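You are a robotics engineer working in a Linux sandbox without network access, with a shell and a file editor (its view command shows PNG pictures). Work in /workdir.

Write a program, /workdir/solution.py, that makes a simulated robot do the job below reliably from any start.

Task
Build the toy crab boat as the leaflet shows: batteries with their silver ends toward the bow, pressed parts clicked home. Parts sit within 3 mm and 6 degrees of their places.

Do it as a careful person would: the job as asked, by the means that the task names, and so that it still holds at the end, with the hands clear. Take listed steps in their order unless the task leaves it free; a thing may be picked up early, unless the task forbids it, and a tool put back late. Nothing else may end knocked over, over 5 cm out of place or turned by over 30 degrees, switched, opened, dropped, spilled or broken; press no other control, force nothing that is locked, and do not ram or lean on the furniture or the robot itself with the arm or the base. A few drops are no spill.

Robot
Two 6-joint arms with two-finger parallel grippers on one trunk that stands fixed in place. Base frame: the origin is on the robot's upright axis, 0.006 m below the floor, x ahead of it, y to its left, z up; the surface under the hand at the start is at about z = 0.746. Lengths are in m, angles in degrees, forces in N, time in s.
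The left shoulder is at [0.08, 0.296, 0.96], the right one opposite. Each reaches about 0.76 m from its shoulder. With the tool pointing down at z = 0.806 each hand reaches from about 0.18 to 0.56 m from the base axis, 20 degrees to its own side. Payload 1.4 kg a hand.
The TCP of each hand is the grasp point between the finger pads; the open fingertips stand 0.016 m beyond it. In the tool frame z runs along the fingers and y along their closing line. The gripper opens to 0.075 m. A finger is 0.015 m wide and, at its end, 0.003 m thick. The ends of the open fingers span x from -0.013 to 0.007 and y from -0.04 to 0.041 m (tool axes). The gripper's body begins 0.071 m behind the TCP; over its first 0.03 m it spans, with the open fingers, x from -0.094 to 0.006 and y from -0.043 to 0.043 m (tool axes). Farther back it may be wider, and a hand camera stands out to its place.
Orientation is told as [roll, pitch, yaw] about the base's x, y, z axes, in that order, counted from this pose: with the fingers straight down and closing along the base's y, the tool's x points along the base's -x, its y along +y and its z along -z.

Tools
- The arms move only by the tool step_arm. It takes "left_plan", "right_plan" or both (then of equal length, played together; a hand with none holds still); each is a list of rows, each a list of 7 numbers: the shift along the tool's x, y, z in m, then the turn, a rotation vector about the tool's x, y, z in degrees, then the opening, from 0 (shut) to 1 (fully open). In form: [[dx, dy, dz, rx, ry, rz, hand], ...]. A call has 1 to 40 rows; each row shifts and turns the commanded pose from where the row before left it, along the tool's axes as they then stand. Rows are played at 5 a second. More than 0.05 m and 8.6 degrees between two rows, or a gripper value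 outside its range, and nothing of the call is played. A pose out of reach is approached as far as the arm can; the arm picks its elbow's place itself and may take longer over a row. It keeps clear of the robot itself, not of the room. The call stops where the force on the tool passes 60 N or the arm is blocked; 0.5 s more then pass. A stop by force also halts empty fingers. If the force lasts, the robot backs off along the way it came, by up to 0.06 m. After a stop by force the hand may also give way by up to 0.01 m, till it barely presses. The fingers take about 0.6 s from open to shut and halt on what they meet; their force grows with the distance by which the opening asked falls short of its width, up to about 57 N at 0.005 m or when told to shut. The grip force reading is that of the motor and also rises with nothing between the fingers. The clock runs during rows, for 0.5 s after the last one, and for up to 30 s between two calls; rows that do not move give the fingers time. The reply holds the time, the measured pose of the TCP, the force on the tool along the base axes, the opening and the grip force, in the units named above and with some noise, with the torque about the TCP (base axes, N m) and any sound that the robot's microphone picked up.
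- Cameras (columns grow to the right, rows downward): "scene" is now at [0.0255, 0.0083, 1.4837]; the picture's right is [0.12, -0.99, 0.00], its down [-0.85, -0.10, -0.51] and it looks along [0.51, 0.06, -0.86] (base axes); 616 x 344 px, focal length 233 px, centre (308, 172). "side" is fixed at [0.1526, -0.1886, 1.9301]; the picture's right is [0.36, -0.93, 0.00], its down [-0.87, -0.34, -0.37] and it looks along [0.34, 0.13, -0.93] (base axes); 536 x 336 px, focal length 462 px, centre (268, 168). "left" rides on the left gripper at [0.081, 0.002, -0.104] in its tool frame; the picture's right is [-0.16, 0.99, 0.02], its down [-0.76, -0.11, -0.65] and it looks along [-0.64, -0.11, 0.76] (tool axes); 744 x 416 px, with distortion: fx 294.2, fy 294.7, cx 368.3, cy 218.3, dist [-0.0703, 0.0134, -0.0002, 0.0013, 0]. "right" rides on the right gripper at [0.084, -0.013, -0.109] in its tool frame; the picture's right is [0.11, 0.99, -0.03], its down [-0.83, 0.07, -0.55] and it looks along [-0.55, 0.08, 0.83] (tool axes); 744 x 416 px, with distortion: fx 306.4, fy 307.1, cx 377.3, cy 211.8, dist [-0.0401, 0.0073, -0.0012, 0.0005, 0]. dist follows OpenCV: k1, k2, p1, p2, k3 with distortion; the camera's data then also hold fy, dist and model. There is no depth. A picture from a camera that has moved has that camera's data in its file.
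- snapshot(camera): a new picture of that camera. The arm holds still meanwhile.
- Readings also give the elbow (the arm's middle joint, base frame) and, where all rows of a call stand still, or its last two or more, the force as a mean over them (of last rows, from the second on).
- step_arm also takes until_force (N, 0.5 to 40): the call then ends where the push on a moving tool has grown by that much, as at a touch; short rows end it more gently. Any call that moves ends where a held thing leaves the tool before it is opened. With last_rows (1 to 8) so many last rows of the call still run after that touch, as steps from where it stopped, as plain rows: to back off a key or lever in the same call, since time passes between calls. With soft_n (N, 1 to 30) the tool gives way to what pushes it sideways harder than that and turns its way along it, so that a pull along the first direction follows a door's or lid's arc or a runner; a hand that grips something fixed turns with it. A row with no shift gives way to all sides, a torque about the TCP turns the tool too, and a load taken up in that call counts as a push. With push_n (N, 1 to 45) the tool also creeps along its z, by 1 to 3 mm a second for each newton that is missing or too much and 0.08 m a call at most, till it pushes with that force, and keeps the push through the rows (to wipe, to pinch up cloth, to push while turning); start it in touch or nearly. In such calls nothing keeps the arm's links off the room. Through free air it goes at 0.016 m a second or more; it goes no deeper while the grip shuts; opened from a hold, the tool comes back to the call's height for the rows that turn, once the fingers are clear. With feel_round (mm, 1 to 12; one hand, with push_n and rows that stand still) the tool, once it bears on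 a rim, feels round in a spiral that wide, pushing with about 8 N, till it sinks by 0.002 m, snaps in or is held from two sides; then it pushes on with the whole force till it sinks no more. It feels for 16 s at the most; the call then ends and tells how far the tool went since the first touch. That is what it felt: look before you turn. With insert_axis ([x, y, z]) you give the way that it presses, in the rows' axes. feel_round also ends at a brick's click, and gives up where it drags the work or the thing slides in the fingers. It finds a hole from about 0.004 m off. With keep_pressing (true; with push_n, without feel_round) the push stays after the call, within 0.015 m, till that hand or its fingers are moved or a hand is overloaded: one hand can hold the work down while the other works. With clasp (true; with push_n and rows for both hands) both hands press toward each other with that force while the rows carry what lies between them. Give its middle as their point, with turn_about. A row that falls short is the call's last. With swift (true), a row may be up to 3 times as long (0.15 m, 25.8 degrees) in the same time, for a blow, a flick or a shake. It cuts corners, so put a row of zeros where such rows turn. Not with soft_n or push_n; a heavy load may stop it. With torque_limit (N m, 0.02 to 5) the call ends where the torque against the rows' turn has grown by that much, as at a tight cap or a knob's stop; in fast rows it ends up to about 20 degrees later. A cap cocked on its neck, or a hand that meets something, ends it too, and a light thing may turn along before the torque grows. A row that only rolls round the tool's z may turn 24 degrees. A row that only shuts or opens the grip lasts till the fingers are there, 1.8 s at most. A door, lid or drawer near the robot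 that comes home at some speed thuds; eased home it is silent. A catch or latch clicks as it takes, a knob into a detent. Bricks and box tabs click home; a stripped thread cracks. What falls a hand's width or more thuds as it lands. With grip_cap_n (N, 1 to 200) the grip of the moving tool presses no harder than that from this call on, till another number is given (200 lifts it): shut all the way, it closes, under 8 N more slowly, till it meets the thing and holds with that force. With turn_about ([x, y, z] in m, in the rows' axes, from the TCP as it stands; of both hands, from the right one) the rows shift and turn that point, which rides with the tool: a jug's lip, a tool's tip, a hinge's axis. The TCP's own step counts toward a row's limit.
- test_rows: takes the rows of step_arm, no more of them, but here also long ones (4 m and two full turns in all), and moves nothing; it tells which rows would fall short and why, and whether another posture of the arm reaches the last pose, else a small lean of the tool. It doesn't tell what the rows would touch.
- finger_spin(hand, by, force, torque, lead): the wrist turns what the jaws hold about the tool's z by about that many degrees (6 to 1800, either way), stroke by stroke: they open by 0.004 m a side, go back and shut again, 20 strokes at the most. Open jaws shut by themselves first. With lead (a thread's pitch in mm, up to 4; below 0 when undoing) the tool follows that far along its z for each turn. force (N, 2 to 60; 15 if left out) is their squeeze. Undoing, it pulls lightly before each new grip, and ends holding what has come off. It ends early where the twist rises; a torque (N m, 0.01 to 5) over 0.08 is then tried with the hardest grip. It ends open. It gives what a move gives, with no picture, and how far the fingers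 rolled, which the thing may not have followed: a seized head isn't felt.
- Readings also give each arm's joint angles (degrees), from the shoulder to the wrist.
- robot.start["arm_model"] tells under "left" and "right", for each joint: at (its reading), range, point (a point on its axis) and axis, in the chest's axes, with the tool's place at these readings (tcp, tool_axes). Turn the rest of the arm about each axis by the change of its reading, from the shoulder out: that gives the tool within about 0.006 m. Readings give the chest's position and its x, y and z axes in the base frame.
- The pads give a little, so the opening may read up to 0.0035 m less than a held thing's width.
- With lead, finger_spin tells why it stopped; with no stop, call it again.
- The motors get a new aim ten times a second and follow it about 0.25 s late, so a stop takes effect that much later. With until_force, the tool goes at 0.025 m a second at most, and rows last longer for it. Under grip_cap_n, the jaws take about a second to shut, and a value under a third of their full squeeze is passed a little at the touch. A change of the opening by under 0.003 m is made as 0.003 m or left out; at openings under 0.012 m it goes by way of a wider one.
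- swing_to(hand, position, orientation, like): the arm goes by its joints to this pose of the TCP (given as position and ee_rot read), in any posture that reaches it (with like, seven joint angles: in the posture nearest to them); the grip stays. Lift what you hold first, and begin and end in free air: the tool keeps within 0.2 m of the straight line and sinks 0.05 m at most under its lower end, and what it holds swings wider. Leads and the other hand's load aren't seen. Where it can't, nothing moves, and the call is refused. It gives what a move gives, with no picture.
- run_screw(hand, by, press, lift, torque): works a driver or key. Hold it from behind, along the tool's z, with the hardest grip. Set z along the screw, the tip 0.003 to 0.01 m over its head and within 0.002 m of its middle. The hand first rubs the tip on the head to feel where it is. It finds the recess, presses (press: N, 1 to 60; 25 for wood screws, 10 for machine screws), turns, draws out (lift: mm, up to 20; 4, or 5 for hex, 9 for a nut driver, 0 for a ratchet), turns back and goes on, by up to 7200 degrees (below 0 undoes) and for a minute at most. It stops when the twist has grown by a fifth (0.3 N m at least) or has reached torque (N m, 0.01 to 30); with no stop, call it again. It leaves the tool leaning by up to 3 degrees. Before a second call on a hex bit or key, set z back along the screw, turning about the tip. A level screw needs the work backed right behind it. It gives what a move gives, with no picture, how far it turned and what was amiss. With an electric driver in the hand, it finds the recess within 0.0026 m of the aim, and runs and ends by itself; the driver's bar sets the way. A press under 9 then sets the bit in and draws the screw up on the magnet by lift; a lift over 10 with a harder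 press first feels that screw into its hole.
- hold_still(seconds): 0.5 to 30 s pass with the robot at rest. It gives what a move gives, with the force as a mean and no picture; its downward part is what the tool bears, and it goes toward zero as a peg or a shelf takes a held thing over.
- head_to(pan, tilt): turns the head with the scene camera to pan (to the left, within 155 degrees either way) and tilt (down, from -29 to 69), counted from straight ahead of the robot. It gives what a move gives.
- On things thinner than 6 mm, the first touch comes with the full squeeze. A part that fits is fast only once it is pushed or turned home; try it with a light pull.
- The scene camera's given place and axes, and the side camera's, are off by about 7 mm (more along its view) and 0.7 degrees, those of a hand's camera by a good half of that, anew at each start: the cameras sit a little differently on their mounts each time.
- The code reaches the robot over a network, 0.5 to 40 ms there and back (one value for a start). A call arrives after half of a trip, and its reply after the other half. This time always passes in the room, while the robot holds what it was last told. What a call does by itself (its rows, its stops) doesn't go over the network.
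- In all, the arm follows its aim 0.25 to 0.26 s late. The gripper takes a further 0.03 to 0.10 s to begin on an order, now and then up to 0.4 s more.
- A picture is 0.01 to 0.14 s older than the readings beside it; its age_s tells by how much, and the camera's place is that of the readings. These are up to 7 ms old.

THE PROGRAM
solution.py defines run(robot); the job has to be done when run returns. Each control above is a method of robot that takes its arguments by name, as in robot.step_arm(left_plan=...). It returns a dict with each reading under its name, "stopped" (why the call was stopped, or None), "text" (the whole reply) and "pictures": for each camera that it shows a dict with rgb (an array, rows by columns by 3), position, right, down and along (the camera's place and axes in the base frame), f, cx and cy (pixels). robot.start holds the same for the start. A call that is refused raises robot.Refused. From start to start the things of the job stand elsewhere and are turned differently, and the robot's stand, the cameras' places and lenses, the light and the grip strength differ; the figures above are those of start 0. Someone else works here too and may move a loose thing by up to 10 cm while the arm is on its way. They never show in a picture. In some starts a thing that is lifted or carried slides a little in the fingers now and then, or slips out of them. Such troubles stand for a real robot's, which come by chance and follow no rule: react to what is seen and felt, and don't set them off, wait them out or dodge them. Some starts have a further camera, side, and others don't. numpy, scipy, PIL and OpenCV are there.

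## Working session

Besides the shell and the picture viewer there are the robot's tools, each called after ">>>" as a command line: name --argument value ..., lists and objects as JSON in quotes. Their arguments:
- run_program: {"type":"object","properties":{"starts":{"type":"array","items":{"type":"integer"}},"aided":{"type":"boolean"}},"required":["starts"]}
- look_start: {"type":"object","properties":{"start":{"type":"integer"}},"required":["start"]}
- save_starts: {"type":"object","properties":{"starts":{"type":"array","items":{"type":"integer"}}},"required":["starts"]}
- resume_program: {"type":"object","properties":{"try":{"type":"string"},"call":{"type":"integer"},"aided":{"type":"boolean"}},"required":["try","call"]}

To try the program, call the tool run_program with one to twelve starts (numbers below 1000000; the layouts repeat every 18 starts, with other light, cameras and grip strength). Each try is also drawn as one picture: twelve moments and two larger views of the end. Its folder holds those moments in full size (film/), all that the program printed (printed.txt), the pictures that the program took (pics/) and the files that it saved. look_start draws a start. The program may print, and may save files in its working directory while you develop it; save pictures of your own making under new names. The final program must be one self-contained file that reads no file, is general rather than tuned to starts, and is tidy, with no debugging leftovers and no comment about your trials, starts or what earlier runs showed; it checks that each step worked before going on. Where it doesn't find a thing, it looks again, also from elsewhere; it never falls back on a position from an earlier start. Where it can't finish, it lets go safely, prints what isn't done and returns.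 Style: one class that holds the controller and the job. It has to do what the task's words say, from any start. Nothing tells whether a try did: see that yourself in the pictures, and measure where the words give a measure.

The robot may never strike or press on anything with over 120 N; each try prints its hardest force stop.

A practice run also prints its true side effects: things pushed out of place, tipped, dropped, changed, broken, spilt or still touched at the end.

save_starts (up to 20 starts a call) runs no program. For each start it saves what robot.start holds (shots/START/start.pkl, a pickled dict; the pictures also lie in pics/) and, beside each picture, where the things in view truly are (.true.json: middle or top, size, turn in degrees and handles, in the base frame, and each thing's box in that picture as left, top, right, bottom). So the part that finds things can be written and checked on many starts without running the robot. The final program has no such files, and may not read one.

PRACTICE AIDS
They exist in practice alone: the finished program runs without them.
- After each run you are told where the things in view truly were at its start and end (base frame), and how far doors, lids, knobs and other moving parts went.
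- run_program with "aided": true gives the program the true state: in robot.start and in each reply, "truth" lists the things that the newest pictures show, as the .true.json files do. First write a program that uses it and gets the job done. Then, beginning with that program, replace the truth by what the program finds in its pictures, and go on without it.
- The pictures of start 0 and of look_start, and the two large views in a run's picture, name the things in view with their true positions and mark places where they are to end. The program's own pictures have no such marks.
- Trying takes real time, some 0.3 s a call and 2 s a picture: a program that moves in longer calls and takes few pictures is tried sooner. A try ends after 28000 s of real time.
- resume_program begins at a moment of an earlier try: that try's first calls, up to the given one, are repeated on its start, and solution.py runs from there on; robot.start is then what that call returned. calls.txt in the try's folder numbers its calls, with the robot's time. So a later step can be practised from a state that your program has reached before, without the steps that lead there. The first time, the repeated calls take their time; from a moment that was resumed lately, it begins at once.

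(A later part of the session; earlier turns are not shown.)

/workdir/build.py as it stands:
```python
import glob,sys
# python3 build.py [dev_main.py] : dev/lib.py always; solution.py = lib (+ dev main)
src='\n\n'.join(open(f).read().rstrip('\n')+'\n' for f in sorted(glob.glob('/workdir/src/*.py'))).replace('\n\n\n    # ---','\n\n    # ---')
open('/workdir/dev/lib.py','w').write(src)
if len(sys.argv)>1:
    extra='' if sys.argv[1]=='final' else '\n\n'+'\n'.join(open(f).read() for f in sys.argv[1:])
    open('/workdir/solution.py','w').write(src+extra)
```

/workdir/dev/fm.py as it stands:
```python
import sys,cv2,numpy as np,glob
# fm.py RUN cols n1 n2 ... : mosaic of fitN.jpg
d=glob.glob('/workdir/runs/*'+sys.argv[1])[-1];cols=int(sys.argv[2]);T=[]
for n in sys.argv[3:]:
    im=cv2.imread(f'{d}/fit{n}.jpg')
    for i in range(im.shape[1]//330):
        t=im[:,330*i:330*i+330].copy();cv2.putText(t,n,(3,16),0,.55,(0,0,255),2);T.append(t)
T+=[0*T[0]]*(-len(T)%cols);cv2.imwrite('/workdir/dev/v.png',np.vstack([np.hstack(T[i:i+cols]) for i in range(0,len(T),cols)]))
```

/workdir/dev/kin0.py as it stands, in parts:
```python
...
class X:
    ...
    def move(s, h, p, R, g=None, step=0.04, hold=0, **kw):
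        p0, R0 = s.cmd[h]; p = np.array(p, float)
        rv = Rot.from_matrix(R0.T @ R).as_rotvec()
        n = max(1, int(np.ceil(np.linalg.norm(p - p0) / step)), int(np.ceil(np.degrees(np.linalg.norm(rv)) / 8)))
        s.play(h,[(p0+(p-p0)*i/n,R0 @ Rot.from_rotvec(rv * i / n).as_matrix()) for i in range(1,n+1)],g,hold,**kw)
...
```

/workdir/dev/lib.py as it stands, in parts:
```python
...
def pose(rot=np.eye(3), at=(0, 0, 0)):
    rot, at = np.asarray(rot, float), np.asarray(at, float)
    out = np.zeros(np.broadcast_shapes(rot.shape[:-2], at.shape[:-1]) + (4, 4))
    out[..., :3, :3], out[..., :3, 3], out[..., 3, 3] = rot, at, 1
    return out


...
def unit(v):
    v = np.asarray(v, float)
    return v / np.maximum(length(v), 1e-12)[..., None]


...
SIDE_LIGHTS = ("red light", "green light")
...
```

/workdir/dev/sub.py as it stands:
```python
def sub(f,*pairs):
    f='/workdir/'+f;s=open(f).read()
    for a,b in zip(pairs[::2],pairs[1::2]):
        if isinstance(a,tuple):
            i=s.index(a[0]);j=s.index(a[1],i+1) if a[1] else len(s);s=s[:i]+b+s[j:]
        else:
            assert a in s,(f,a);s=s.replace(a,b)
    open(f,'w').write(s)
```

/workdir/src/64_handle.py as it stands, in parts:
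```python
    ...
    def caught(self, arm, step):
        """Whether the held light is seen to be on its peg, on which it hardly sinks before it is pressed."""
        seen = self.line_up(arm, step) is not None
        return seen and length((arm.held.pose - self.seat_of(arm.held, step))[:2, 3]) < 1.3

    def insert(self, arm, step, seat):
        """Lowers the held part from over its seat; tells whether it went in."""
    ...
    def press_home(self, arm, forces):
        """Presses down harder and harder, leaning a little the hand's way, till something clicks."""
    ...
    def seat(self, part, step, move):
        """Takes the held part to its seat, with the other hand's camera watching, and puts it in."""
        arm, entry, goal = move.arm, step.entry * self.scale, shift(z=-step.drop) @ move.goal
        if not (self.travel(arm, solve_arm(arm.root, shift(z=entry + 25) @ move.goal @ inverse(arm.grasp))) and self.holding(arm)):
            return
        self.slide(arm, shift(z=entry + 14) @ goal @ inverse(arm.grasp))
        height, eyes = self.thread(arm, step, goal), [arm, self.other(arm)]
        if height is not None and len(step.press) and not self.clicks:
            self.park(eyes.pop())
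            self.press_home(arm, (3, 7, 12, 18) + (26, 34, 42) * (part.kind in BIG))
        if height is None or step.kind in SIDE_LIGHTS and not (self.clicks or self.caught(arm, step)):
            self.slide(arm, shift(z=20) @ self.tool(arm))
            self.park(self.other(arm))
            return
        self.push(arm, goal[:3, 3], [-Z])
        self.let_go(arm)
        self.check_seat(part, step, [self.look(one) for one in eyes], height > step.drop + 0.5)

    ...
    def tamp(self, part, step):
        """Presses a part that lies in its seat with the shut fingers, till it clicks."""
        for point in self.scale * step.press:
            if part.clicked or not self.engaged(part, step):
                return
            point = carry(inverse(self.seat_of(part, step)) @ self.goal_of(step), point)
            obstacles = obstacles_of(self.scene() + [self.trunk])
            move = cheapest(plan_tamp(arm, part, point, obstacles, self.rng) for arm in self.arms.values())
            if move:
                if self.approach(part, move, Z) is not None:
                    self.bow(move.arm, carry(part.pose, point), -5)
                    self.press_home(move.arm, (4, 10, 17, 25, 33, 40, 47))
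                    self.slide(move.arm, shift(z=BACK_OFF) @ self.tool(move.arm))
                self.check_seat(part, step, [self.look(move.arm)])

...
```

>>> run_program --starts '[37,39,40]' --aided true

```text
start 37: the program ran to its end; ended at 2071 s after 1205 calls; force stops 0; side effects: none; picture: runs/048_start37/film.png
truly, at the start (base frame, m): ballast bar middle [0.488, -0.444, 0.751], turned 54.0 degrees; toy creel middle [0.325, 0.269, 0.756], turned 65.0 degrees; toy creel middle [0.491, -0.531, 0.756], turned 58.0 degrees; fish hatch middle [0.642, -0.266, 0.753], turned -163.0 degrees; winch drum middle [0.412, 0.267, 0.754], turned 108.0 degrees; wheelhouse middle [0.39, -0.346, 0.764], turned 121.0 degrees; smoke stack middle [0.657, -0.459, 0.76], turned 49.0 degrees; boat mast middle [0.619, 0.112, 0.81], turned -134.0 degrees; life ring middle [0.599, 0.455, 0.748], turned 56.0 degrees; boat rudder middle [0.482, 0.211, 0.772], turned -50.0 degrees; battery middle [0.601, 0.044, 0.75], turned -29.0 degrees; battery middle [0.626, 0.346, 0.75], turned 13.0 degrees; boat motor middle [0.453, 0.417, 0.752], turned 84.0 degrees; boat deck middle [0.347, -0.056, 0.755], turned -88.0 degrees; cabin roof middle [0.369, 0.33, 0.754], turned 118.0 degrees; red side light middle [0.385, 0.177, 0.749], turned 29.0 degrees
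truly, at the end (base frame, m): ballast bar middle [0.51, -0.147, 0.777], turned 93.0 degrees; toy creel middle [0.501, 0.049, 0.831], turned -87.0 degrees; toy creel middle [0.503, 0.008, 0.831], turned 93.0 degrees; fish hatch middle [0.505, -0.034, 0.829], turned -88.0 degrees; winch drum middle [0.507, -0.075, 0.833], turned 93.0 degrees; wheelhouse middle [0.51, -0.135, 0.839], turned -87.0 degrees; smoke stack middle [0.509, -0.119, 0.883], turned 85.0 degrees; boat mast middle [0.512, -0.184, 0.885], turned -87.0 degrees; life ring middle [0.513, -0.214, 0.823], turned -38.0 degrees; boat rudder middle [0.498, 0.118, 0.787], turned -89.0 degrees; battery middle [0.507, -0.083, 0.78], turned -86.0 degrees; battery middle [0.504, -0.022, 0.78], turned -87.0 degrees; boat motor middle [0.502, 0.041, 0.778], turned -87.0 degrees; boat deck middle [0.507, -0.089, 0.826], turned -87.0 degrees; cabin roof middle [0.51, -0.135, 0.866], turned -87.0 degrees; red side light middle [0.529, -0.154, 0.875], turned 60.0 degrees

start 39: the program ran to its end; ended at 3363 s after 1750 calls; force stops 0; side effects: boat red on the floor; picture: runs/048_start39/film.png
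truly, at the start (base frame, m): ballast bar middle [0.497, 0.19, 0.756], turned 72.0 degrees; toy creel middle [0.364, 0.424, 0.761], turned -90.0 degrees; toy creel middle [0.36, 0.27, 0.761], turned -122.0 degrees; fish hatch middle [0.435, 0.189, 0.758], turned -8.0 degrees; winch drum middle [0.668, 0.135, 0.759], turned 89.0 degrees; wheelhouse middle [0.7, -0.26, 0.77], turned 138.0 degrees; smoke stack middle [0.433, -0.323, 0.766], turned -31.0 degrees; boat mast middle [0.699, -0.023, 0.819], turned -86.0 degrees; life ring middle [0.419, -0.526, 0.753], turned 103.0 degrees; boat rudder middle [0.613, 0.381, 0.779], turned -1.0 degrees; battery middle [0.682, 0.418, 0.755], turned -22.0 degrees; battery middle [0.506, 0.278, 0.755], turned -42.0 degrees; boat motor middle [0.322, 0.185, 0.757], turned 139.0 degrees; boat deck middle [0.39, -0.063, 0.76], turned -89.0 degrees; cabin roof middle [0.604, -0.355, 0.76], turned 11.0 degrees; red side light middle [0.542, -0.469, 0.754], turned 79.0 degrees
truly, at the end (base frame, m): ballast bar middle [0.597, 0.147, 0.798], turned 20.0 degrees; toy creel middle [0.718, 0.129, 0.762], turned -177.0 degrees; toy creel middle [0.732, -0.091, 0.761], turned 17.0 degrees; fish hatch middle [0.491, 0.126, 0.852], turned 44.0 degrees; winch drum middle [0.527, 0.104, 0.85], turned -157.0 degrees; wheelhouse middle [0.729, -0.032, 0.778], turned 99.0 degrees; smoke stack middle [0.413, -0.087, 0.759], turned -159.0 degrees; boat mast middle [0.639, 0.124, 0.911], turned 30.0 degrees; life ring middle [0.665, 0.157, 0.85], turned -61.0 degrees; boat rudder middle [0.343, 0.067, 0.791], turned -77.0 degrees; battery middle [0.472, 0.1, 0.791], turned 19.0 degrees; battery middle [0.533, 0.122, 0.796], turned 20.0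 degrees; boat motor middle [0.409, 0.078, 0.784], turned 20.0 degrees; boat deck middle [0.54, 0.111, 0.843], turned 20.0 degrees; cabin roof middle [0.726, -0.146, 0.758], turned 12.0 degrees; green side light middle [0.338, 0.275, 0.754], turned 179.0 degrees

start 40: the program ran to its end; ended at 1894 s after 1108 calls; force stops 0; side effects: none; picture: runs/048_start40/film.png
truly, at the start (base frame, m): ballast bar middle [0.379, 0.305, 0.744], turned -123.0 degrees; toy creel middle [0.598, 0.55, 0.749], turned -57.0 degrees; toy creel middle [0.322, 0.39, 0.749], turned 32.0 degrees; fish hatch middle [0.374, 0.175, 0.746], turned -115.0 degrees; winch drum middle [0.443, 0.242, 0.747], turned 39.0 degrees; wheelhouse middle [0.714, -0.223, 0.757], turned -60.0 degrees; smoke stack middle [0.471, -0.365, 0.754], turned -113.0 degrees; boat mast middle [0.574, 0.397, 0.81], turned 36.0 degrees; life ring middle [0.532, -0.304, 0.741], turned 51.0 degrees; boat rudder middle [0.461, 0.318, 0.757], turned -97.0 degrees; battery middle [0.35, 0.237, 0.743], turned -146.0 degrees; battery middle [0.63, 0.433, 0.743], turned -11.0 degrees; boat motor middle [0.529, 0.224, 0.745], turned 31.0 degrees; boat deck middle [0.403, -0.051, 0.748], turned -70.0 degrees; cabin roof middle [0.535, -0.521, 0.748], turned -176.0 degrees; red side light middle [0.624, -0.352, 0.743], turned -128.0 degrees
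truly, at the end (base frame, m): ballast bar middle [0.577, -0.066, 0.77], turned 103.0 degrees; toy creel middle [0.542, 0.083, 0.823], turned 103.0 degrees; toy creel middle [0.533, 0.122, 0.823], turned -77.0 degrees; fish hatch middle [0.551, 0.043, 0.821], turned -78.0 degrees; winch drum middle [0.561, 0.003, 0.825], turned 103.0 degrees; wheelhouse middle [0.574, -0.054, 0.831], turned -77.0 degrees; smoke stack middle [0.57, -0.038, 0.874], turned -113.0 degrees; boat mast middle [0.585, -0.1, 0.876], turned -77.0 degrees; life ring middle [0.59, -0.129, 0.815], turned 44.0 degrees; boat rudder middle [0.519, 0.188, 0.78], turned -80.0 degrees; battery middle [0.549, 0.054, 0.773], turned -76.0 degrees; battery middle [0.562, -0.004, 0.773], turned -77.0 degrees; boat motor middle [0.535, 0.114, 0.771], turned -77.0 degrees; boat deck middle [0.563, -0.009, 0.818], turned -77.0 degrees; cabin roof middle [0.574, -0.054, 0.857], turned -77.0 degrees
```

```bash
cd /workdir; dev/sm 048 | cut -c1-260
```

```text
## 048_start37
 70:explored True 1.014 []
70 ballast: <70R c12 w24> in m[0.1 0.1 0.1 0.3 -0 0.7] 
104 motor: <104L c14 w24> in PF[18] m[0.3 -2.9 3.8 -13.7 -1.3 -0.8] <154L c19 w30> 170:slid True 3 [4.3 2.5] in PF[18] m[0.1 -0.1 1 -0.1 0 -0.7] 198:tamp !snap PT[10] ok 
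212 battery: <212L c16 w14> in !snap PT[] ok 
267 battery: <267L c9 w14> s14 locT <300R c16 w14> in !snap PT[7] ok 
353 rudder: <353L c9 w4> r2 in m[-0.7 0 -0.1 0.6 0 -0.8] 
389 gather: 
389 deck: <389R c10 w47> x x in !snap PT[7] 502:boat [0 0 0.] ok 
502 creel: <502R c17 w39> r21 x in ok 
600 creel: <600L c10 w39> in ok 
633 drum: <633L c13 w18> in m[0.2 -0.1 0.4 0 -0.1 -0.4] 
675 hatch: <675R c14 w12> r2 in m[0.1 0.2 0.5 -0.1 0.1 -0.4] 
723 ring: <723L c19 w35> <754R c13 w35> in m[0.3 -0.8 -0.4 -0.1 0.1 -0.2] 
788 mast: <788L c22 w7> PF[3] in m[-0.4 -0.2 0.2 -0.1 0.4 -4.8] 837:swivel m[-0.2 0.1 0.6 0.1 0 -0.7] 
862 wheelhouse: <862R c11 w51> in m[-0.4 -0.8 -0.2 -0.9 0.2 0.5] 
901 roof: <901L c9 w12> <923R c11 w12> 950:slid True 3 [5.4 4.9] in !snap PT[3] ok 
977 red light: <977L c14 w13> <1006L c23 w13> 1044:boat [-1.2 -3.2 0] 1044:slid True 24 [3.6 1] cF[5.5 -3.8 5.9] x cF[-1.1 1.6 8.9] x cF[1.6 -0.4 7.1] x cT[1.2 -0.3 6.4] in !snap PT[3] ok 
1084 green light: <1084R c30 w13> cT[0.4 0.2 5.2] in !snap PT[3] ok 
1132 stack: <1132R c11 w22> PF[3] in m[-0.3 -0.4 0.9 0 -0.1 0.2] 
 m[0 -0.4 0.1 -0.4 -1.3 -1.7]
1195 rudder: 
 m[-1 -0 0.6 0.5 0.1 0.8]
1203 mast: 
 1203:LEFT 0 end 1203 2062 2651
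## 048_start39
 70:explored True 1.080 []
70 ballast: <70L c9 w25> <89R c17 w25> <116R c12 w58> r22 x r4 in m[-0.2 -1.1 1.1 -3.8 0.3 0.4] 
203 motor: <203L c18 w25> in PF[18] m[0.4 -0 1.5 0.2 -0.1 -0.4] 244:tamp !snap PT[25] ok 
257 battery: <257L c24 w15> in !snap PT[12] ok 
296 battery: <296L c21 w15> in !snap PT[12] ok 
354 rudder: <354L c10 w4> in m[0.8 0.3 -0.4 0.3 -1.3 0.3] 
396 gather: <396L c9 w19> s14 locT <422R c7 w7> locT <454R c29 w4> 
479 deck: <479R c11 w53> in !snap PT[18] ok 
519 creel: <519L c14 w41> PF[3] in ok 
552 creel: <552L c12 w41> in ok 
600 drum: <600R c12 w19> in m[0.5 -0.1 0.1 0.4 0.1 0.2] 
639 hatch: <639L c13 w13> r9 in m[0.1 0.4 0.7 0.8 -0.1 0.5] 
698 ring: <698R c15 w38> in m[-0.1 -1 -0.2 -0.1 0.1 0.2] 
743 mast: <743R c11 w7> in m[-0.1 0.2 0.4 0.2 0.3 6.5] 785:swivel m[-0.1 0 0.7 -0 -0 4.4] 806:swivel m[-0 0.1 0.3 0.1 0.2 2.7] 
826 wheelhouse: <826R c12 w4> PF[3] in m[-0.5 0.2 0.1 0 -0 0.2] 
865 roof: <865R c17 w12> in !snap PT[18] ok 
918 red light: <918R c15 w14> 941:slid True 2 [5 5.2] <947R c23 w14> cT[0.2 -0.2 8.5] in PF[18] cT[0.4 -0.4 5] m[-0.1 -0.1 5.6 -1.3 2.6 0.1] 999:tamp !(right hand): the arm was blocked (han PF[33] !pop, thud, thud, thud, thud !thud 1022:boat [-0.1 -3.5 0.1] m[
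1065 green light: <1065R c8 w19> s14 locT <1092R c22 w14> 1115:NOWATCH 1117:boat [-1.2 -5.2 0.3] cF[-1.3 -0.1 2.6] x cF[-1.3 -0.2 2.5] x cF[-0 1.9 7.7] x cF[1.2 -5.1 6.8] x 1176:boat [3.2 -0.1 0.1] cF[-0.5 -4.7 5.7] x 1182:boat [5.5 1.2 0.3] cF[-2 6.2 4.3] x c
1556 stack: <1556R c9 w23> PF[3] in m[-0.7 -0.6 0.4 -0 -0 0.1] unsure s14 s50 s140 s120 s14 1637:SKIPPED 
 m[-0.2 0.7 4.1 0.6 1.5 -90.1]
1646 rudder: <1646L c27 w46> !(left hand): the held thing left the t 1658:NO WAY left [17.6 37.4 95.3 54.7 -5.1 46] [25.4 30.7 108 51. 1658:LOST s14 s50 s140 s120 s120 1699:SKIPPED 
 1707:boat [0 0 0.] m[-0.5 0.5 1 0.1 0.1 2.4] unsure
1707 mast: 1713:boat [0 0 0.] s14 s50 s140 s120 s120 1748:SKIPPED 
 1748:LEFT 0 end 1748 3358 3546
## 048_start40
 70:explored True 0.989 []
70 ballast: <70L c10 w23> <90R c13 w53> in m[-0.1 0.2 0.4 -0.4 0.1 -0.1] 
120 motor: <120L c13 w23> in PF[18] m[0.2 0 0.9 -0.3 -0.2 0.3] 165:tamp !snap PT[33] ok 
180 battery: <180L c12 w13> <203L c15 w13> in !snap PT[12] ok 
254 battery: <254L c7 w14> s14 locT <279L c17 w13> in !snap PT[18] ok 
323 rudder: <323L c10 w4> in m[0.9 0.2 -0.5 0 -1.8 0.7] 
362 gather: 
362 deck: <362L c11 w46> 384:boat [0 0 0.] 394:boat [0 0 0.] 406:boat [0 0 0.] 418:boat [0 0 0.] x x 474:boat [1.4 3.1 0.1] 474:slid True 3 [6.4 1.4] 486:boat [0 0 0.] in !snap PT[12] 502:boat [0 0 0.] ok 
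502 creel: <502L c16 w30> <524L c11 w38> r5 in ok 
569 creel: <569L c11 w38> in ok 
613 drum: <613L c13 w17> in m[-0.1 0.1 0.5 0.4 0.1 0.3] 
653 hatch: <653L c12 w11> in m[0.2 0.1 0.5 0.1 -0.2 -0.5] 
693 ring: <693R c18 w35> in m[-0.4 0.8 -0.3 0 0.3 -0.4] 
736 mast: <736L c26 w6> in m[-0.2 -0 0.3 0 -0.2 -0.5] 
770 wheelhouse: <770R c16 w3> r8 in m[-0.4 -0.6 -0.2 -0.3 0 0] 
820 roof: <820R c13 w11> in PF[18] m[0.4 -0.4 2.4 0.4 0.2 0.3] 877:tamp !snap PT[40] ok 
897 red light: <897R c19 w12> <925L c25 w12> cT[0.2 0.1 4.7] in !snap PT[3] ok 
979 green light: <979R c26 w12> 999:LOST nopick s14 locT <1008R c22 w12> cT[-0.1 -0.2 6.8] in !snap PT[7] ok 
1051 stack: <1051R c10 w21> r2 in m[0 0.3 0.9 0.3 -0.1 0.1] 
 m[-0.8 -0.3 -0.1 -0.6 0.2 -2.9]
1098 rudder: 
 m[-0.3 -0.2 0.1 -0.6 -0.2 -0.2]
1106 mast: 
 1106:LEFT 0 end 1106 1884 2147
```

```bash
cd /workdir && awk '$1>=975 && $1<=1022' runs/048_start39/log.txt | grep -v refit | sed -E 's/ +/ /g' | cut -c1-230; awk '$1>=979 && $1<=1020 && $3=="right"{printf "%s %s q",$1,$2; for(i=16;i<=21;i++)printf " %.1f",$i; printf " lead"; for(i=22;i<=27;i++)printf " %.1f",$i-$(i-6); print " F",$28,$29,$30,$31}' runs/048_start39/plays.txt; ls runs/048_start39/ | grep -E "fit(9[7-9].|10[0-2].)\.jpg" | tr '\n' ' '; sed -n '/^def plan_tamp/,/^def /p' src/50_plan.py
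```

```text
 982 1761 1839 caught True [ 0.2 -0.2 8.5]
 982 1761 1839 inserted True [ 0.3 -0.7 8.3 -0.5 1. -0.2] entry 9.0
 989 1778 1885 pressed False [18] op 13.7
 991 1778 1888 caught True [ 0.4 -0.4 5. ]
 999 1792 1907 misfit [-0.1 -0.1 5.6 -1.3 2.6 0.1] 
 999 1792 1907 tamp
1015 1819 1947 ! stopped in row 5 (right hand): the arm was blocked (hand on something outside); the commanded pose is now the measured one
1017 1822 1950 pressed False [33] op 0.0
1018 1822 1956 ! heard: pop, thud, thud, thud, thud
1020 1825 1959 ! heard: thud
1022 1830 1962 boat [-0.1 -3.5 0.1]
1022 1830 1963 misfit [ 0.4 1.1 4.5 -5.2 12.8 -0.2] unsure
979 bow q 27.3 39.5 81.1 20.5 -41.3 -42.9 lead 0.1 1.6 0.3 -0.3 -0.4 -0.2 F -1.4 -2.0 1.9 13.7
980 push q 27.3 39.6 81.1 20.5 -41.4 -42.9 lead 0.1 2.2 0.8 1.1 0.5 -0.3 F -0.4 -0.6 3.0 13.7
985 push q 27.2 39.7 81.2 20.4 -41.4 -42.8 lead 0.1 3.2 1.4 2.8 1.8 -0.4 F 0.4 0.1 6.9 13.7
986 push q 27.2 39.9 81.2 20.3 -41.3 -42.8 lead -0.0 4.5 2.4 5.1 3.2 -0.4 F -1.1 0.7 9.7 13.7
987 push q 27.1 40.2 81.2 20.5 -41.5 -42.7 lead -0.1 6.1 3.5 7.6 5.4 -0.6 F -4.1 -1.2 13.9 13.7
988 push q 27.1 40.5 81.7 20.4 -41.7 -42.6 lead -0.3 8.0 4.4 10.8 8.1 -0.6 F -2.4 -0.6 21.3 13.7
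989 push q 27.5 40.2 81.1 19.9 -42.5 -42.9 lead -0.0 1.6 0.8 1.7 1.6 -0.3 F -1.9 -0.8 5.6 13.7
992 push q 27.5 40.2 81.1 19.8 -42.7 -42.8 lead -0.1 0.4 0.3 0.8 0.7 -0.1 F 0.1 0.0 3.4 13.7
993 set_fingers q 27.5 40.2 81.1 19.6 -42.5 -42.8 lead -0.0 0.4 0.3 0.9 0.5 -0.1 F 1.4 0.7 1.0 18.3
994 set_fingers q 27.5 40.1 81.2 19.6 -42.5 -42.8 lead -0.1 0.5 0.2 1.0 0.5 -0.1 F 2.1 1.0 1.1 31.6
995 glide q 32.5 33.2 84.1 27.6 -45.5 -48.1 lead 0.2 -1.7 1.0 0.5 -0.9 -0.5 F 3.5 2.1 -0.3 31.6
997 glide q 30.9 40.6 95.0 -15.9 -22.3 80.7 lead -0.3 1.3 0.3 -0.8 0.6 0.7 F -0.1 0.6 0.9 0.0
1000 glide q 19.7 54.7 28.1 81.3 2.9 102.2 lead -0.1 0.9 -0.1 0.5 0.7 0.6 F -4.6 -1.4 -1.6 0.0
1003 glide q 20.4 49.3 46.6 68.0 2.9 101.6 lead 0.3 -1.8 1.6 -1.2 0.1 -0.5 F 4.9 2.2 1.7 0.0
1004 settle q 20.4 49.7 46.5 68.0 2.2 101.0 lead 0.2 1.7 -0.1 -0.3 -0.7 -0.7 F -0.5 -0.2 0.5 0.0
1005 settle q 19.4 49.7 46.3 69.0 3.8 102.0 lead -0.1 0.7 0.0 0.8 0.7 0.4 F -1.7 -0.9 0.2 0.0
1006 settle q 19.9 49.7 46.4 68.7 3.6 102.0 lead 0.5 0.7 -0.2 -0.9 -1.0 0.3 F -2.3 -1.8 -0.1 0.0
1007 settle q 20.3 49.7 46.4 68.2 3.1 101.9 lead 0.3 0.7 -0.2 -0.7 -0.7 0.4 F -1.8 -0.8 -0.9 0.0
1008 glide q 20.3 48.5 52.5 63.2 3.0 101.9 lead 0.4 -1.5 0.3 -0.4 -0.9 0.0 F 6.6 2.5 1.2 0.0
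1009 bow q 20.3 48.8 52.5 62.9 2.9 101.9 lead 0.2 1.6 -0.1 -0.0 -0.2 0.0 F -6.5 -2.3 1.3 0.0
1010 push q 20.3 48.9 52.6 62.9 2.9 101.9 lead 0.1 3.0 0.7 1.0 0.3 -0.1 F -0.9 -1.2 5.3 0.0
1011 push q 20.3 49.1 52.7 62.5 2.9 101.9 lead 0.1 5.0 1.9 2.9 1.0 -0.3 F -4.6 -1.8 10.3 0.0
1012 push q 20.3 49.5 52.6 61.9 2.8 101.9 lead -0.1 7.3 3.5 5.3 1.9 -0.5 F -3.8 -1.3 16.9 0.0
1013 push q 20.1 50.5 52.5 62.0 2.6 101.9 lead -0.1 9.3 5.3 7.2 3.3 -0.9 F -4.4 -1.7 23.7 0.0
1014 push q 20.0 50.8 52.7 61.0 2.5 101.9 lead -0.1 12.0 6.7 9.8 4.1 -1.1 F -2.2 -0.7 29.7 0.0
1017 push q 19.2 54.2 52.4 49.2 1.0 104.8 lead 0.1 0.2 0.1 0.7 0.3 -0.1 F -0.4 0.0 2.2 0.0
1018 glide q 19.1 56.2 36.8 63.3 0.7 105.4 lead 0.0 1.1 -1.3 0.8 0.6 -0.4 F -6.6 -1.5 -2.4 0.0
1020 glide q 25.0 47.2 60.5 30.7 -4.6 14.1 lead 0.4 -1.9 0.8 -0.9 -1.2 -0.9 F 5.5 2.5 0.1 0.0
fit1002.jpg fit1022.jpg fit971.jpg fit976.jpg fit982.jpg fit991.jpg fit999.jpg def plan_tamp(arm, part, point, obstacles, rng):
    """A pose in which the shut fingers can press down on a point of a part; they lie across a round one."""
    tools = reachable_tools(arm, carry(part.pose, [point]) + 4 * Z, obstacles, rng, 3000)
    costs = posture_cost(arm, tools) + (angle(tools[:, :3, 2], -Z) / 10) ** 2
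    if part.axis is not None:
        costs += 20 * (tools[:, :3, 0] @ part.pose[:3, :3] @ part.axis) ** 2
    return best_touch(arm, part, tools, costs, np.zeros((len(tools), 3)), obstacles)


def rake_strokes(arm, middle, skin, top, obstacles):
```

```bash
cd /workdir/dev && python3 fm.py 048_start39 2 982 991 999 1002 && sed -n '/^def light_shape/,/^def /p;/^def roof_shape/,/^def /p;/^def motor_shape/,/^def /p' ../src/35_shapes.py; sed -n '/^FINGER_BALLS/,+6p' ../src/50_plan.py | cut -c1-170
```

```text
def motor_shape():
    wide, tall, radius, axle = 24.0, 17.8, 3.3, shift(z=9) @ ALONG_X
    return [cushion("steel", -3.4, 20.7, wide, tall, radius), cushion("red", 11.4, 9.2, wide, tall, radius),
            rod("steel", 1, -22, -14, axle), rod("brass", 2.5, -26.2, -20.2, axle)]


def battery_shape():
def roof_shape():
    under, top = 6.5, 10.2
    return [block("red", 0, 0, 49, 43, 0, under), block("red", 0, 0, 65.5, 55.5, under, top),
            rod("wood", 5.7, top, 22.2, shift(-16.1)),
            *[peg("brass", 20.1, y, 2.1, top, 18.5, 1 / 2) for y in (-18.0, 18.0)]]


def light_shape(paint):
def light_shape(paint):
    radius, glass, base = 6.6, 6.3, 3.9
    return [rod("black", radius, 0, base), lathe(paint, [(glass, base), (glass, 13.6), (2.8, 16.5)])]


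def stack_shape():
FINGER_BALLS = finger_balls()
PALM_BALLS = np.array([(x, y, -78, 19) for x in (-77, -55, -33, -11) for y in (-26, 0, 26)]
                      + [(-44, 0, z, 36) for z in (-110, -140, -170)] + [(x, 0, -120, 15) for x in range(10, 91, 20)])
LINK_BALLS = {2: np.array([(x, 0, 60, 44) for x in (50, 100, 150, 200)] + [(0, 0, 0, 50), (240, 0, 60, 50)]),
              3: np.array([(0, 0, -40, 40), (35, 0, -74, 36), (70, 0, -64, 42), (-25, 0, -74, 32)])}
TRUNK_MESH = mesh_of([block("robot", -40, 0, 320, 800, 700, 900), block("robot", -17, 0, 364, 860, 700, 870),
                      block("robot", -20, 0, 180, 180, 900, 1550),
```

View /workdir/dev/v.png

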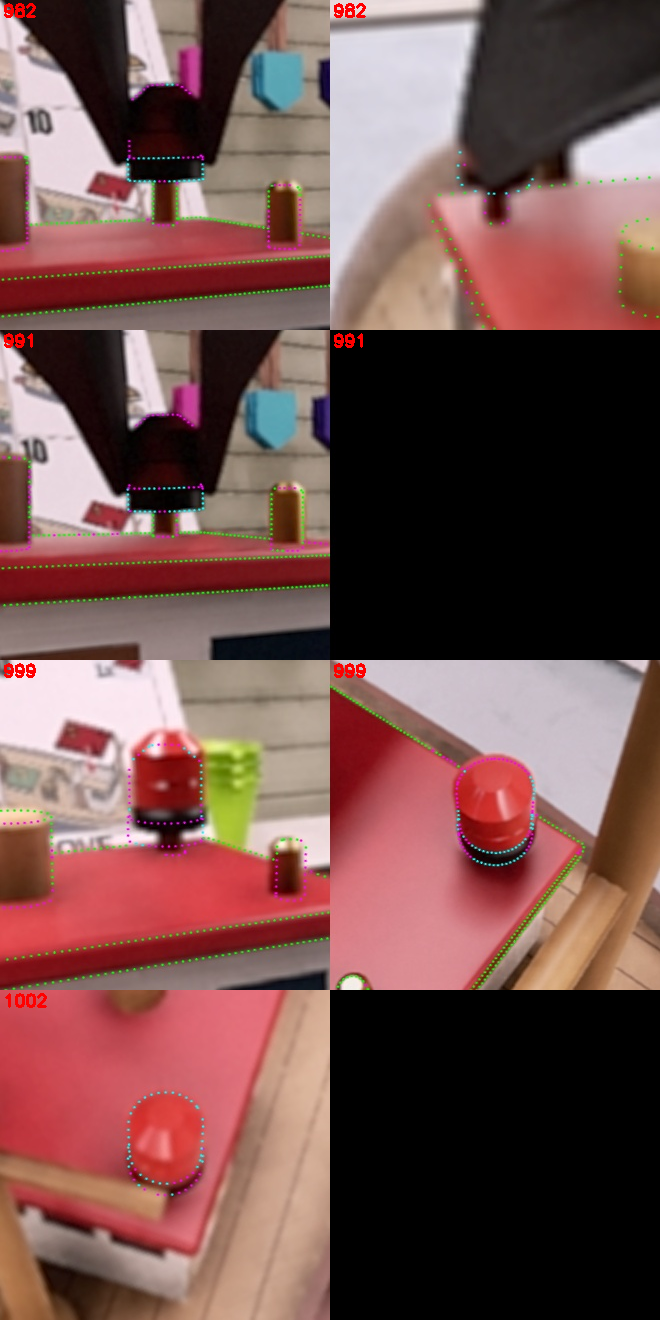

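```bash
cd /workdir && sed -n '/^def finger_balls/,/^FINGER_BALLS/p;/^def reachable_tools/,/^def plan_tamp/p' src/50_plan.py | cut -c1-170; cat src/37_robot.py | head -16 | cut -c1-170; for r in runs/0[34]*_start*; do [ -f $r/log.txt ] && awk -v r=${r:5} '/===== /{k=$5} / tamp/{t=1} t&&/pressed/{printf "%s:%s%s ",k,substr($5,1,1),$6;t=0}' $r/log.txt; done
```

```text
def finger_balls():
    balls, z = [], 14.5
    while z > FINGER[0, 0]:
        aft, fore, inner, outer = (np.interp(z, FINGER[:, 0], column) for column in FINGER.T[1:])
        radius = max((outer - inner) / 2, 1.4)
        spacing = 1.2 * radius + 2.2
        balls += [(x, inner + radius, z, radius)
                  for x in np.linspace(aft + radius - 1, fore - radius + 0.5, int((fore - aft) / spacing) + 1)]
        z -= spacing
    return np.array(balls)


# Balls are rows of x, y, z and radius.
FINGER_BALLS = finger_balls()
def reachable_tools(arm, points, obstacles, rng, count):
    """Up to so many random, free tool poses that an arm reaches with its fingertips at one of the points."""
    draws, kept = 5 * count, np.zeros((0, 4, 4))
    for _ in range(6):
        if len(kept) < 10:
            outward = heading(points[0] - arm.root[:3, 3]) + rng.normal(0, 30, draws)
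            turns = turn(Z, outward) @ turn(Y, 180 - 70 * np.sqrt(rng.random(draws))) @ turn(Z, rng.uniform(0, 360, draws))
        else:
            turns = pose(rng.choice(kept, draws)[:, :3, :3]) @ nudge(rng.normal(size=(draws, 6)) * (0, 0, 0, .06, .06, .2))
        tools = pose(at=rng.choice(points, draws)) @ turns @ pose(at=-FINGERTIP)
        tools = tools[np.isfinite(posture_cost(arm, tools))][:count]
        kept = np.vstack([kept, tools[ball_room(obstacles, tools, hand_balls(arm, 0, True), 1) > 0]])
        if len(kept) >= count:
            break
    return kept[:count]


def pinch(points, facing, half):
    """How the pads would close, from half an opening, on points in the tool's frame that face so far along y.

    Gives a cost, which is 10 if they can't hold them, and the middle and the width of what they hold."""
    x, y, z = points.T
    level = (abs(x - PAD_X) < 5) & (abs(z - 6) < 9)
    between = level & (abs(y) < half)
    if between.sum() < 8 or (level & (abs(abs(y) - half - 2) < 2)).any():
        return 10, 0, 0
    y, facing, on_pad = y[between], facing[between], points[between, ::2]
    touched = y > y.max() - 0.8, y < y.min() + 0.8
    square = min(facing[touched[0]].max(), -facing[touched[1]].min())
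    askew = length(on_pad[touched[0]].mean(0) - on_pad[touched[1]].mean(0)) / (np.ptp(y) + 4)
    return min(20 * (1 - square) + 8 * askew, 10), (y.max() + y.min()) / 2, np.ptp(y)


def check_snatch(move, own, obstacles):
    """Adds to a rough grip's cost how awkward and how tight it is, with the best opening."""
    way, room, move.opening = np.array([*move.tool @ shift(z=[0, -8, -25, -BACK_OFF]), shift(z=LIFT) @ move.tool]), 1.5, 0
    for opening in np.minimum(move.width + np.array([10, 18, 28]), FULL_OPENING):
        balls = hand_balls(move.arm, opening)
        least = ball_room(obstacles, way[:1], balls, 8)[0]
        if least > room:
            least = min(ball_room(obstacles, way, balls, 8).min(), ball_room(own, way[:-1], balls, 8).min())
        if least > room:
            room, move.opening = least, opening
    move.cost += posture_cost(move.arm, way).max() + 14 / room if move.opening else np.inf


def plan_snatch(arm, part, obstacles, rng):
    """A rough grip on a part that lies where no proper one can be had; it will do to carry the part nearer."""
    points, faces = surface_points(part.mesh, int(np.clip(part.mesh.areas.sum() / 3, 800, 3000)))
    normals = part.mesh.normals[faces]
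    inner = rng.integers(len(points), size=20000)
    inner = carry(part.pose, points[inner] - rng.uniform(0, 9, (len(inner), 1)) * normals[inner])
    tools = reachable_tools(arm, inner, obstacles, rng, 15000) @ shift(z=4.5)
    own, good = obstacles_of([part]), []
    for _ in range(4):
        tools = shift(z=np.maximum(2.5 - table_room(tools, hand_balls(arm, 40)), 0)) @ tools
        tools = tools[np.isfinite(posture_cost(arm, np.array([tools, shift(z=LIFT) @ tools]))).all(0)]
        tools = tools[ball_room(obstacles, tools, hand_balls(arm, 20), 2) > 1.5][:1500 if good else None]
        found, enough = [], len(good) + 60
        for tool, half in zip(tools, itertools.cycle((14, 25, 50))):
            into = inverse(tool) @ part.pose
            near, facing = carry(into, points), normals @ into[1, :3]
            cost, middle, width = pinch(near, facing, half)
            if cost < 9 and width < 62:
                missed = np.array([pinch(near + 3 * way - middle * Y, facing, width / 2 + 9) for way in (X, -X, Z, -Z)])
                cost += missed[:, 0].sum() / 2 + np.minimum(abs(missed[:, 2] - width), 8).sum() / 4 + 8 * tool[2, 1] ** 2
                cost += length(carry(into, part.mesh.middle) - (PAD_X, middle, 8)) / 8
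                found.append(Record(arm=arm, cost=cost, tool=tool @ shift(y=middle), centre=None, width=width))
        for move in sorted(found, key=lambda move: move.cost)[:2500]:
            if len(good) < enough:
                check_snatch(move, own, obstacles)
                good += [move] * int(np.isfinite(move.cost))
        good = sorted(good, key=lambda move: move.cost)[:30]
        if not good:
            return None
        tools = rng.choice([move.tool for move in good], 4000) @ PAD
        tools = tools @ nudge(rng.normal(size=(len(tools), 6)) * (2, 1, 2, 0.06, 0.06, 0.12)) @ inverse(PAD)
    good[0].grip = inverse(part.pose) @ good[0].tool
    return good[0]


def best_touch(arm, part, tools, costs, strokes, obstacles):
    """The best of the poses in which the shut fingers can come down on a part and then make a stroke."""
    best, balls = None, hand_balls(arm, 0)
    costs = np.where(ball_room(obstacles, tools, balls, 2) > 1.5, costs, np.inf)
    for number in np.argsort(costs)[:min(np.isfinite(costs).sum(), 5000)]:
        if best and costs[number] + 2 > best.cost:
            break
        stroke = strokes[number]
        way = pose(at=[BACK_OFF * Z, 20 * Z, 0 * Z, stroke / 3, stroke * 2 / 3, stroke, stroke + LIFT * Z]) @ tools[number]
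        room = ball_room(obstacles, way, balls, 7).min()
        cost = costs[number] + 14 / max(room, 1)
        if room > 1.5 and np.isfinite(posture_cost(arm, way)).all() and (not best or cost < best.cost):
            best = Record(arm=arm, cost=cost, grip=inverse(part.pose) @ tools[number], stroke=stroke, opening=0)
    return best


def plan_tamp(arm, part, point, obstacles, rng):
# ---------------------------------------------------------------- the robot's own shape

# Sections of a finger: z, its two ends along x, and its inner and outer face beyond half the opening.
FINGER = np.array([(-58, -94, 6.3, 2.8, 23), (-50, -76, 6.3, 2.5, 22), (-40, -57, 6.3, 1.8, 19),
                   (-30, -44, 6.3, 1.2, 14.5), (-20, -34, 6.3, .7, 10), (-10, -25, 6.3, .4, 6),
                   (0, -18, 6.3, .2, 4.2), (10, -11, 5.5, 0, 2.5), (15.5, -6, 3, 0, 1.2)])


def finger_shape(side, margin):
    rings = [[(x, side * y, z + margin) for x, y in ((fore + margin, outer + margin), (aft - margin, outer + margin),
                                                     (aft - margin, inner), (fore + margin, inner))][::side]
             for z, aft, fore, inner, outer in FINGER]
    return [loft(rings, "robot")]


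FINGER_MESHES = {side: mesh_of(finger_shape(side, 0.8)) for side in (1, -1)}
motor:T[40] drum:F[47] hatch:F[47] wheelhouse:F[47] red:T[7] stack:F[40] motor:T[40] deck:F[47] deck:F[47] deck:T[40] drum:F[47] hatch:F[47] wheelhouse:F[47] drum:F[47] hatch:F[47] wheelhouse:F[47] motor:T[40] deck:F[47] deck:F[47] deck:F[47] deck:T[25] roof:T[33] roof:T[40] motor:T[33] motor:F[47] motor:F[47] motor:F[47] motor:F[47] motor:F[47] motor:F[47] motor:F[47] motor:F[47] motor:F[47] motor:F[47] motor:F[47] battery:T[25] roof:T[33] motor:T[25] roof:T[33] red:T[17] motor:T[40] motor:T[40] battery:T[25] red:T[10] motor:T[10] motor:T[25] red:F[33] motor:T[33] roof:T[40] 
```

```bash
cd /workdir && for r in runs/03[3-9]*_start* runs/04*_start*; do [ -f $r/log.txt ] && awk -v r=${r:5} '/===== /{if($5!=k&&$5~/motor|battery|deck|roof|red|green/)s=s" "substr($5,1,2)":";k=$5} k~/motor|battery|deck|roof|red|green/{if(/ tamp/)s=s"t"; if(/pressed/){v=$6;gsub(/[][]/,"",v);s=s ($5=="True"?"":"f") v ","}} END{if(s)print r,s}' $r/log.txt; done | cut -c1-130; for x in "048_start40 165 180" "048_start40 877 897"; do set -- $x; awk -v a=$2 -v b=$3 '$1>=a && $1<=b && $2=="push"{printf "%s q",$1; for(i=16;i<=21;i++)printf " %.1f",$i; printf " lead"; for(i=23;i<=25;i++)printf " %.1f",$i-$(i-6); print " F",$28,$29,$30}' runs/$1/plays.txt; done
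```

```text
033_start14  mo:f18,t40, ba:3,7, de:7, ro:12, re:f18,t7, gr:7,
033_start16  mo:f18,t40, ba:12,f18, de:f18,tf47,f47,f47,tf47,f47,f18,t40, ro:18, re:7, gr:f18,
033_start2  mo:18, ba:12,12, de:12, ro:3, re:
034_start18  mo:f18,t40, ba:7,, de:f18,7, ro:
034_start20  mo:18, ba:7,18, de:12,
034_start34  mo:f18,12, ba:18,18, de:f18,f18,tf47,f47,f47,tf47,f47,f47,tf47,f47,f47,f18,t25, ro:
038_start18  ro:f18,t33, re:18, gr:12,
039_start34  ro:f18,
040_start20  mo:18, ba:3,12, de:
040_start27  mo:f18,f18,3, ba:12,7, de:7, ro:18, re:7, gr:7,
040_start29  mo:18, ba:3,7, de:34, ro:18, re:7, gr:7,
041_start28  mo: ba:7,3, de:7, ro:f18,t40, re:12, gr:12,
041_start41  mo:f18,t33, ba:18,18, de:12, ro:3, re:18, gr:12,
041_start53  mo:18, ba:18, de:12, ro:12, re:12, gr:12,
042_start17  ba:
043_start45  mo:f18,tf47,tf47,tf47,f18,tf47,tf47,tf47,f18,tf47,tf47,tf47,tf47,tf47, ba:3,7, de:f42,f42,
043_start49  mo:18, ba:f18,t25,12, de:f42,12, ro:f18,t33, re:7, gr:7,
043_start71  mo:f18,t25, ba:12,12, de:42, ro:f18,t33, re:7, gr:18,
045_start52  mo:f18,3, ba:7,7, de:26, ro:7, re:f18,t17, gr:
045_start56  mo:f18,t40, ba:7,7, de:7, ro: re:18, gr:12,
045_start63  mo:f18,t40, ba:f18,t25,18, de:18, ro:7, re: gr:f18,
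047_start52  de:26, ro:12, re:
047_start53  de:12, ro:3, re:18,
047_start56  de:7, ro:3, re:f18,t10,
048_start37  mo:f18,f18,t10, ba:,7, de:7, ro:3, re:3, gr:3,
048_start39  mo:f18,t25, ba:12,12, de:18, ro:18, re:f18,tf33, gr:f18,f18,f18,f18,f18,
048_start40  mo:f18,t33, ba:12,18, de:12, ro:f18,t40, re:3, gr:7,
173 q -18.1 58.7 58.6 58.1 0.7 89.1 lead 3.0 0.7 -0.2 F -3.7 1.3 6.5
174 q -18.2 58.9 58.6 58.0 0.4 89.0 lead 4.9 1.8 -0.2 F -2.9 1.7 12.0
175 q -18.2 59.1 58.5 58.0 0.3 89.1 lead 7.0 3.1 -0.1 F 0.8 2.1 19.9
176 q -18.3 59.5 58.6 58.1 0.2 89.1 lead 9.3 4.3 -0.3 F 0.1 2.6 26.3
177 q -18.3 60.3 58.7 57.9 0.2 89.1 lead 11.2 5.6 -0.2 F -1.1 4.4 31.5
178 q -17.9 58.9 58.3 58.1 -0.1 89.0 lead 1.4 0.3 -0.2 F -0.4 0.4 5.6
889 q 29.2 54.0 51.9 56.4 2.5 96.7 lead 3.0 0.5 0.8 F -2.0 -1.4 3.9
890 q 29.2 54.2 51.9 56.3 2.5 96.7 lead 5.1 1.7 2.1 F -4.6 -2.1 10.2
891 q 29.2 54.5 51.9 56.2 2.3 96.7 lead 7.4 3.1 3.6 F -3.1 -0.8 18.3
892 q 29.2 55.0 51.8 56.5 2.3 96.7 lead 9.9 4.8 4.8 F -2.9 -0.2 25.0
893 q 29.2 55.7 51.9 56.6 2.4 96.7 lead 12.2 6.4 6.2 F -5.1 -1.5 30.2
894 q 29.2 56.0 52.1 56.5 2.5 96.7 lead 14.6 7.6 7.5 F -9.1 -2.4 36.5
895 q 29.3 54.5 51.1 56.6 1.9 96.7 lead 1.0 0.5 -0.2 F -0.7 0.4 5.8
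```

```bash
cd /workdir && python3 - <<'E'
import sys;sys.path.insert(0,'dev')
from sub import sub
sub('src/64_handle.py','''        if height is None or step.kind in SIDE_LIGHTS and not (self.clicks or self.caught(arm, step)):
''','''            if step.kind in SIDE_LIGHTS and not self.clicks:
                if self.caught(arm, step):
                    self.press_home(arm, (10, 18, 24, 30, 36, 42))
                else:
                    height = None
        if height is None:
''','''                    self.press_home(move.arm, (4, 10, 17, 25, 33, 40, 47))
''','''                    self.press_home(move.arm, (4, 10, 17, 25) + (33, 40, 47, 54) * (part.kind not in SIDE_LIGHTS))
''')
sub('src/50_plan.py','''        costs += 20 * (tools[:, :3, 0] @ part.pose[:3, :3] @ part.axis) ** 2
''','''        axis = part.pose[:3, :3] @ part.axis
        edgeways = axis if abs(axis[2]) < 0.5 else unit(np.cross(Z, (part.pose - arm.root)[:3, 3]))
        costs += 20 * (tools[:, :3, 0] @ edgeways) ** 2
''')
E
python3 build.py; cat dev/ck.py; grep -n "pick green" runs/045_start63/log.txt runs/043_start71/log.txt | cut -c1-170; sed -n '/^def in_sight/,/^def /p' src/*.py | head -20
```

```text
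import os;os.environ.setdefault('OPENBLAS_NUM_THREADS','1')
import sys;sys.path.insert(0,'/workdir/dev')
from lib import *
import pickle,glob,time
np.set_printoptions(precision=1,suppress=True,linewidth=220)
def ck(run,n):
    b=BoatBuilder.__new__(BoatBuilder);vars(b).update(pickle.load(open(glob.glob('/workdir/runs/*'+run)[-1]+f'/ck{n}.pkl','rb')));return b
def fake(n):
    b=pickle.load(open(glob.glob(f'/workdir/runs/*_start{n}/b.pkl')[0],'rb'))
    b.things=[t if t.kind=='leaflet' else Record(**{**vars(new_thing(t.kind,b.scale,t.pose)),'sure':t.sure}) for t in b.things]
    for h,a in b.arms.items(): a.joints=a.aim=mirrored(h,PARKED);a.asked=a.opening=0
    return b
COL={'wood':(140,190,220),'brown':(50,80,120),'slipway':(40,70,110),'blue':(110,50,20),'oxide':(40,40,140),'black':(20,20,20),'white':(240,240,240),'lead':(90,90,90),'red':(30,30,220),'cell':(40,100,20),'green':(60,130,40),'net':(40,90,190),'orange':(30,110,250),'yellow':(30,190,230),'red lamp':(0,0,255),'green lamp':(0,220,0),'brass':(40,160,190),'any':(200,200,255)}
def topmap(b,k=.55,label=''):
    im=np.full((int(900*k),int(1500*k),3),170,np.uint8);px=lambda p:np.round(np.stack([(700-p[...,1])*k,(1000-p[...,0])*k],-1)).astype(np.int32)
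    cv2.fillConvexPoly(im,px(b.top),(215,215,215));F=[];names=list(PAINTS)
    for t in b.scene():
        c=carry(t.pose,t.mesh.corners)[t.mesh.faces];F+=[(f[:,2].mean(),f,names[p]) for f,p in zip(c,t.mesh.paints)]
    for _,f,p in sorted(F,key=lambda x:x[0]): cv2.fillConvexPoly(im,px(f),COL.get(p,(150,150,150)))
    for a in b.arms.values():
        for r in(690,750): cv2.circle(im,tuple(map(int,px(a.root[:3,3]))),int(r*k),(255,0,0),1)
    cv2.putText(im,str(label),(5,25),0,.9,(0,0,255),2);return im
def fake_views(n,b):
    _,V,_=pickle.load(open(glob.glob(f'/workdir/runs/*_start{n}/cal2.pkl')[0],'rb'))
    for a in b.arms.values(): a.odds=paint_odds(a.white)
    for v in V:
        v.white,v.odds=b.arms[v.hand].white,b.arms[v.hand].odds
        for x in [v]+v.robot: x.pose=b.trunk.pose@x.pose
    return V
def rundir(run): return glob.glob('/workdir/runs/*'+run)[-1]
def pictures(run):
    "call number -> picture file"
    d=rundir(run);F=sorted((f for f in glob.glob(d+'/pics/*.png') if '/000_' not in f),key=lambda f:int(os.path.basename(f).split('_')[0]))
    return dict(zip([int(l.split()[0]) for l in open(d+'/calls.txt') if 'snapshot' in l],F))
def picture(f):
    import json;return {**json.load(open(f[:-3]+'json')),'rgb':cv2.imread(f)[...,::-1]}
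def plays(run): return {int(w[0]):(w[1],w[2],np.array(w[3:],float)) for w in map(str.split,open(rundir(run)+'/plays.txt'))}
def survey_of(run):
    d=rundir(run);f=d+'/cal2.pkl'
    if not os.path.exists(f):
        st=pickle.load(open('/workdir/shots/%s/start.pkl'%run.split('start')[1],'rb'));b=BoatBuilder(Record(start=st));V=[];PI=list(pictures(run).values());M={}
        for h,a in b.arms.items(): M[h]=inverse(tool_pose(arm_root(h),a.joints))@a.lens.pose;a.joints=a.aim=mirrored(h,PARKED);a.opening=a.asked=0
        for h,a in b.arms.items():
            for a.aim in mirrored(h,SURVEY):
                p=picture(PI[len(V)]);a.joints=solve_arm(arm_root(h),camera_pose(p)@inverse(M[h]));b.robot.snapshot=lambda camera:{'text':'','pictures':{camera:p}};V.append(b.snapshot(a))
            a.joints=a.aim=mirrored(h,PARKED)
        M=b.calibrate(V);b.robot=b.reply=None;pickle.dump((b,V,M),open(f,'wb'))
    return pickle.load(open(f,'rb'))
def cropv(v,at,size,n,bodies=(),scene=()):
    a=np.array(at)-v.pose[:3,3];d=length(a);a=a/d;r=unit(np.cross(a,Z));W=pose(np.stack([r,np.cross(a,r),a],1),v.pose[:3,3]);f=n*d/size
    y,x=np.mgrid[:n,:n];uv=to_pixels(v,carry(inverse(v.pose)@W,np.stack([(x-n/2)/f,(y-n/2)/f,1+0*x],-1))).astype(np.float32)
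    im=(255*(cv2.remap(v.rgb,uv,None,cv2.INTER_CUBIC)/255)**.8).astype(np.uint8)
    for body in bodies:
        p=carry(inverse(W)@body.pose,visible_edges(v,body,list(scene) or list(bodies),300,None).points)
        for q in p[:,:2]/p[:,2:]*f+n/2: abs(q).max()<3000 and cv2.circle(im,(int(q[0]*16),int(q[1]*16)),8,(0,255,255),-1,cv2.LINE_AA,4)
    return im[...,::-1].copy()
def cropl(v,at,size,n,lines):
    im=cropv(v,at,size,n);a=np.array(at)-v.pose[:3,3];d=length(a);a=a/d;r=unit(np.cross(a,Z));W=pose(np.stack([r,np.cross(a,r),a],1),v.pose[:3,3]);f=n*d/size
    for l in lines:
        if l.view is v:
            p=carry(inverse(W)@l.body.pose,l.edges.points)
            for q,w in zip(p[:,:2]/p[:,2:]*f+n/2,l.fit):
                if abs(q).max()<3000: cv2.circle(im,(int(q[0]*16),int(q[1]*16)),10,(255,0,255) if w<.25 else (255,255,0) if l.body is lines[0].body else (0,255,0),-1,cv2.LINE_AA,4)
    return im
def spy_fit():
    import lib;F=[];f=lib.fit_edges
    def g(*a,**k): r=f(*a,**k);F.append(r);return r
    lib.fit_edges=g;return F
SURVEYED=lambda:[f[14:-6] for f in sorted(glob.glob('/workdir/runs/*/b.pkl'),key=lambda f:int(f[:-6].split('start')[1]))]
runs/045_start63/log.txt:471:1127 2156 2247  pick green light [ 377.1 -362.3    7.1] up[-0.1  1.  -0. ] hd-153 right c23 w13 op29 tilt 42>50 to[ 500.4 -126.3  122.9]
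runs/045_start63/log.txt:527:1327 2624 3085  pick green light [ 562.5 -174.7   83.2] up[-0.3  1.  -0. ] hd-93 right c15 w18 S op28 tilt 45>45 to[360.6 100.9   6.9]
runs/043_start71/log.txt:528:1480 2505 2494    pick green light [ 573.8 -482.1    6.8] up[ 0.1  1.  -0. ] hd-147 right c24 w13 op29 tilt 41>50 to[ 538.1 -160.   123.8]
def in_sight(view, points, bodies, border=4):
    """Which points a picture shows, with none of the bodies and nothing of the robot in front of them."""
    local = carry(inverse(view.pose), points)
    seen = (local[:, 2] > 30) & in_picture(view, to_pixels(view, local), border)
    eye = view.pose[:3, 3]
    seen[seen] = cast(eye, unit(points[seen] - eye), bodies + view.robot)[0] > length(local[seen]) - 1
    return seen


def table_white(views):
```

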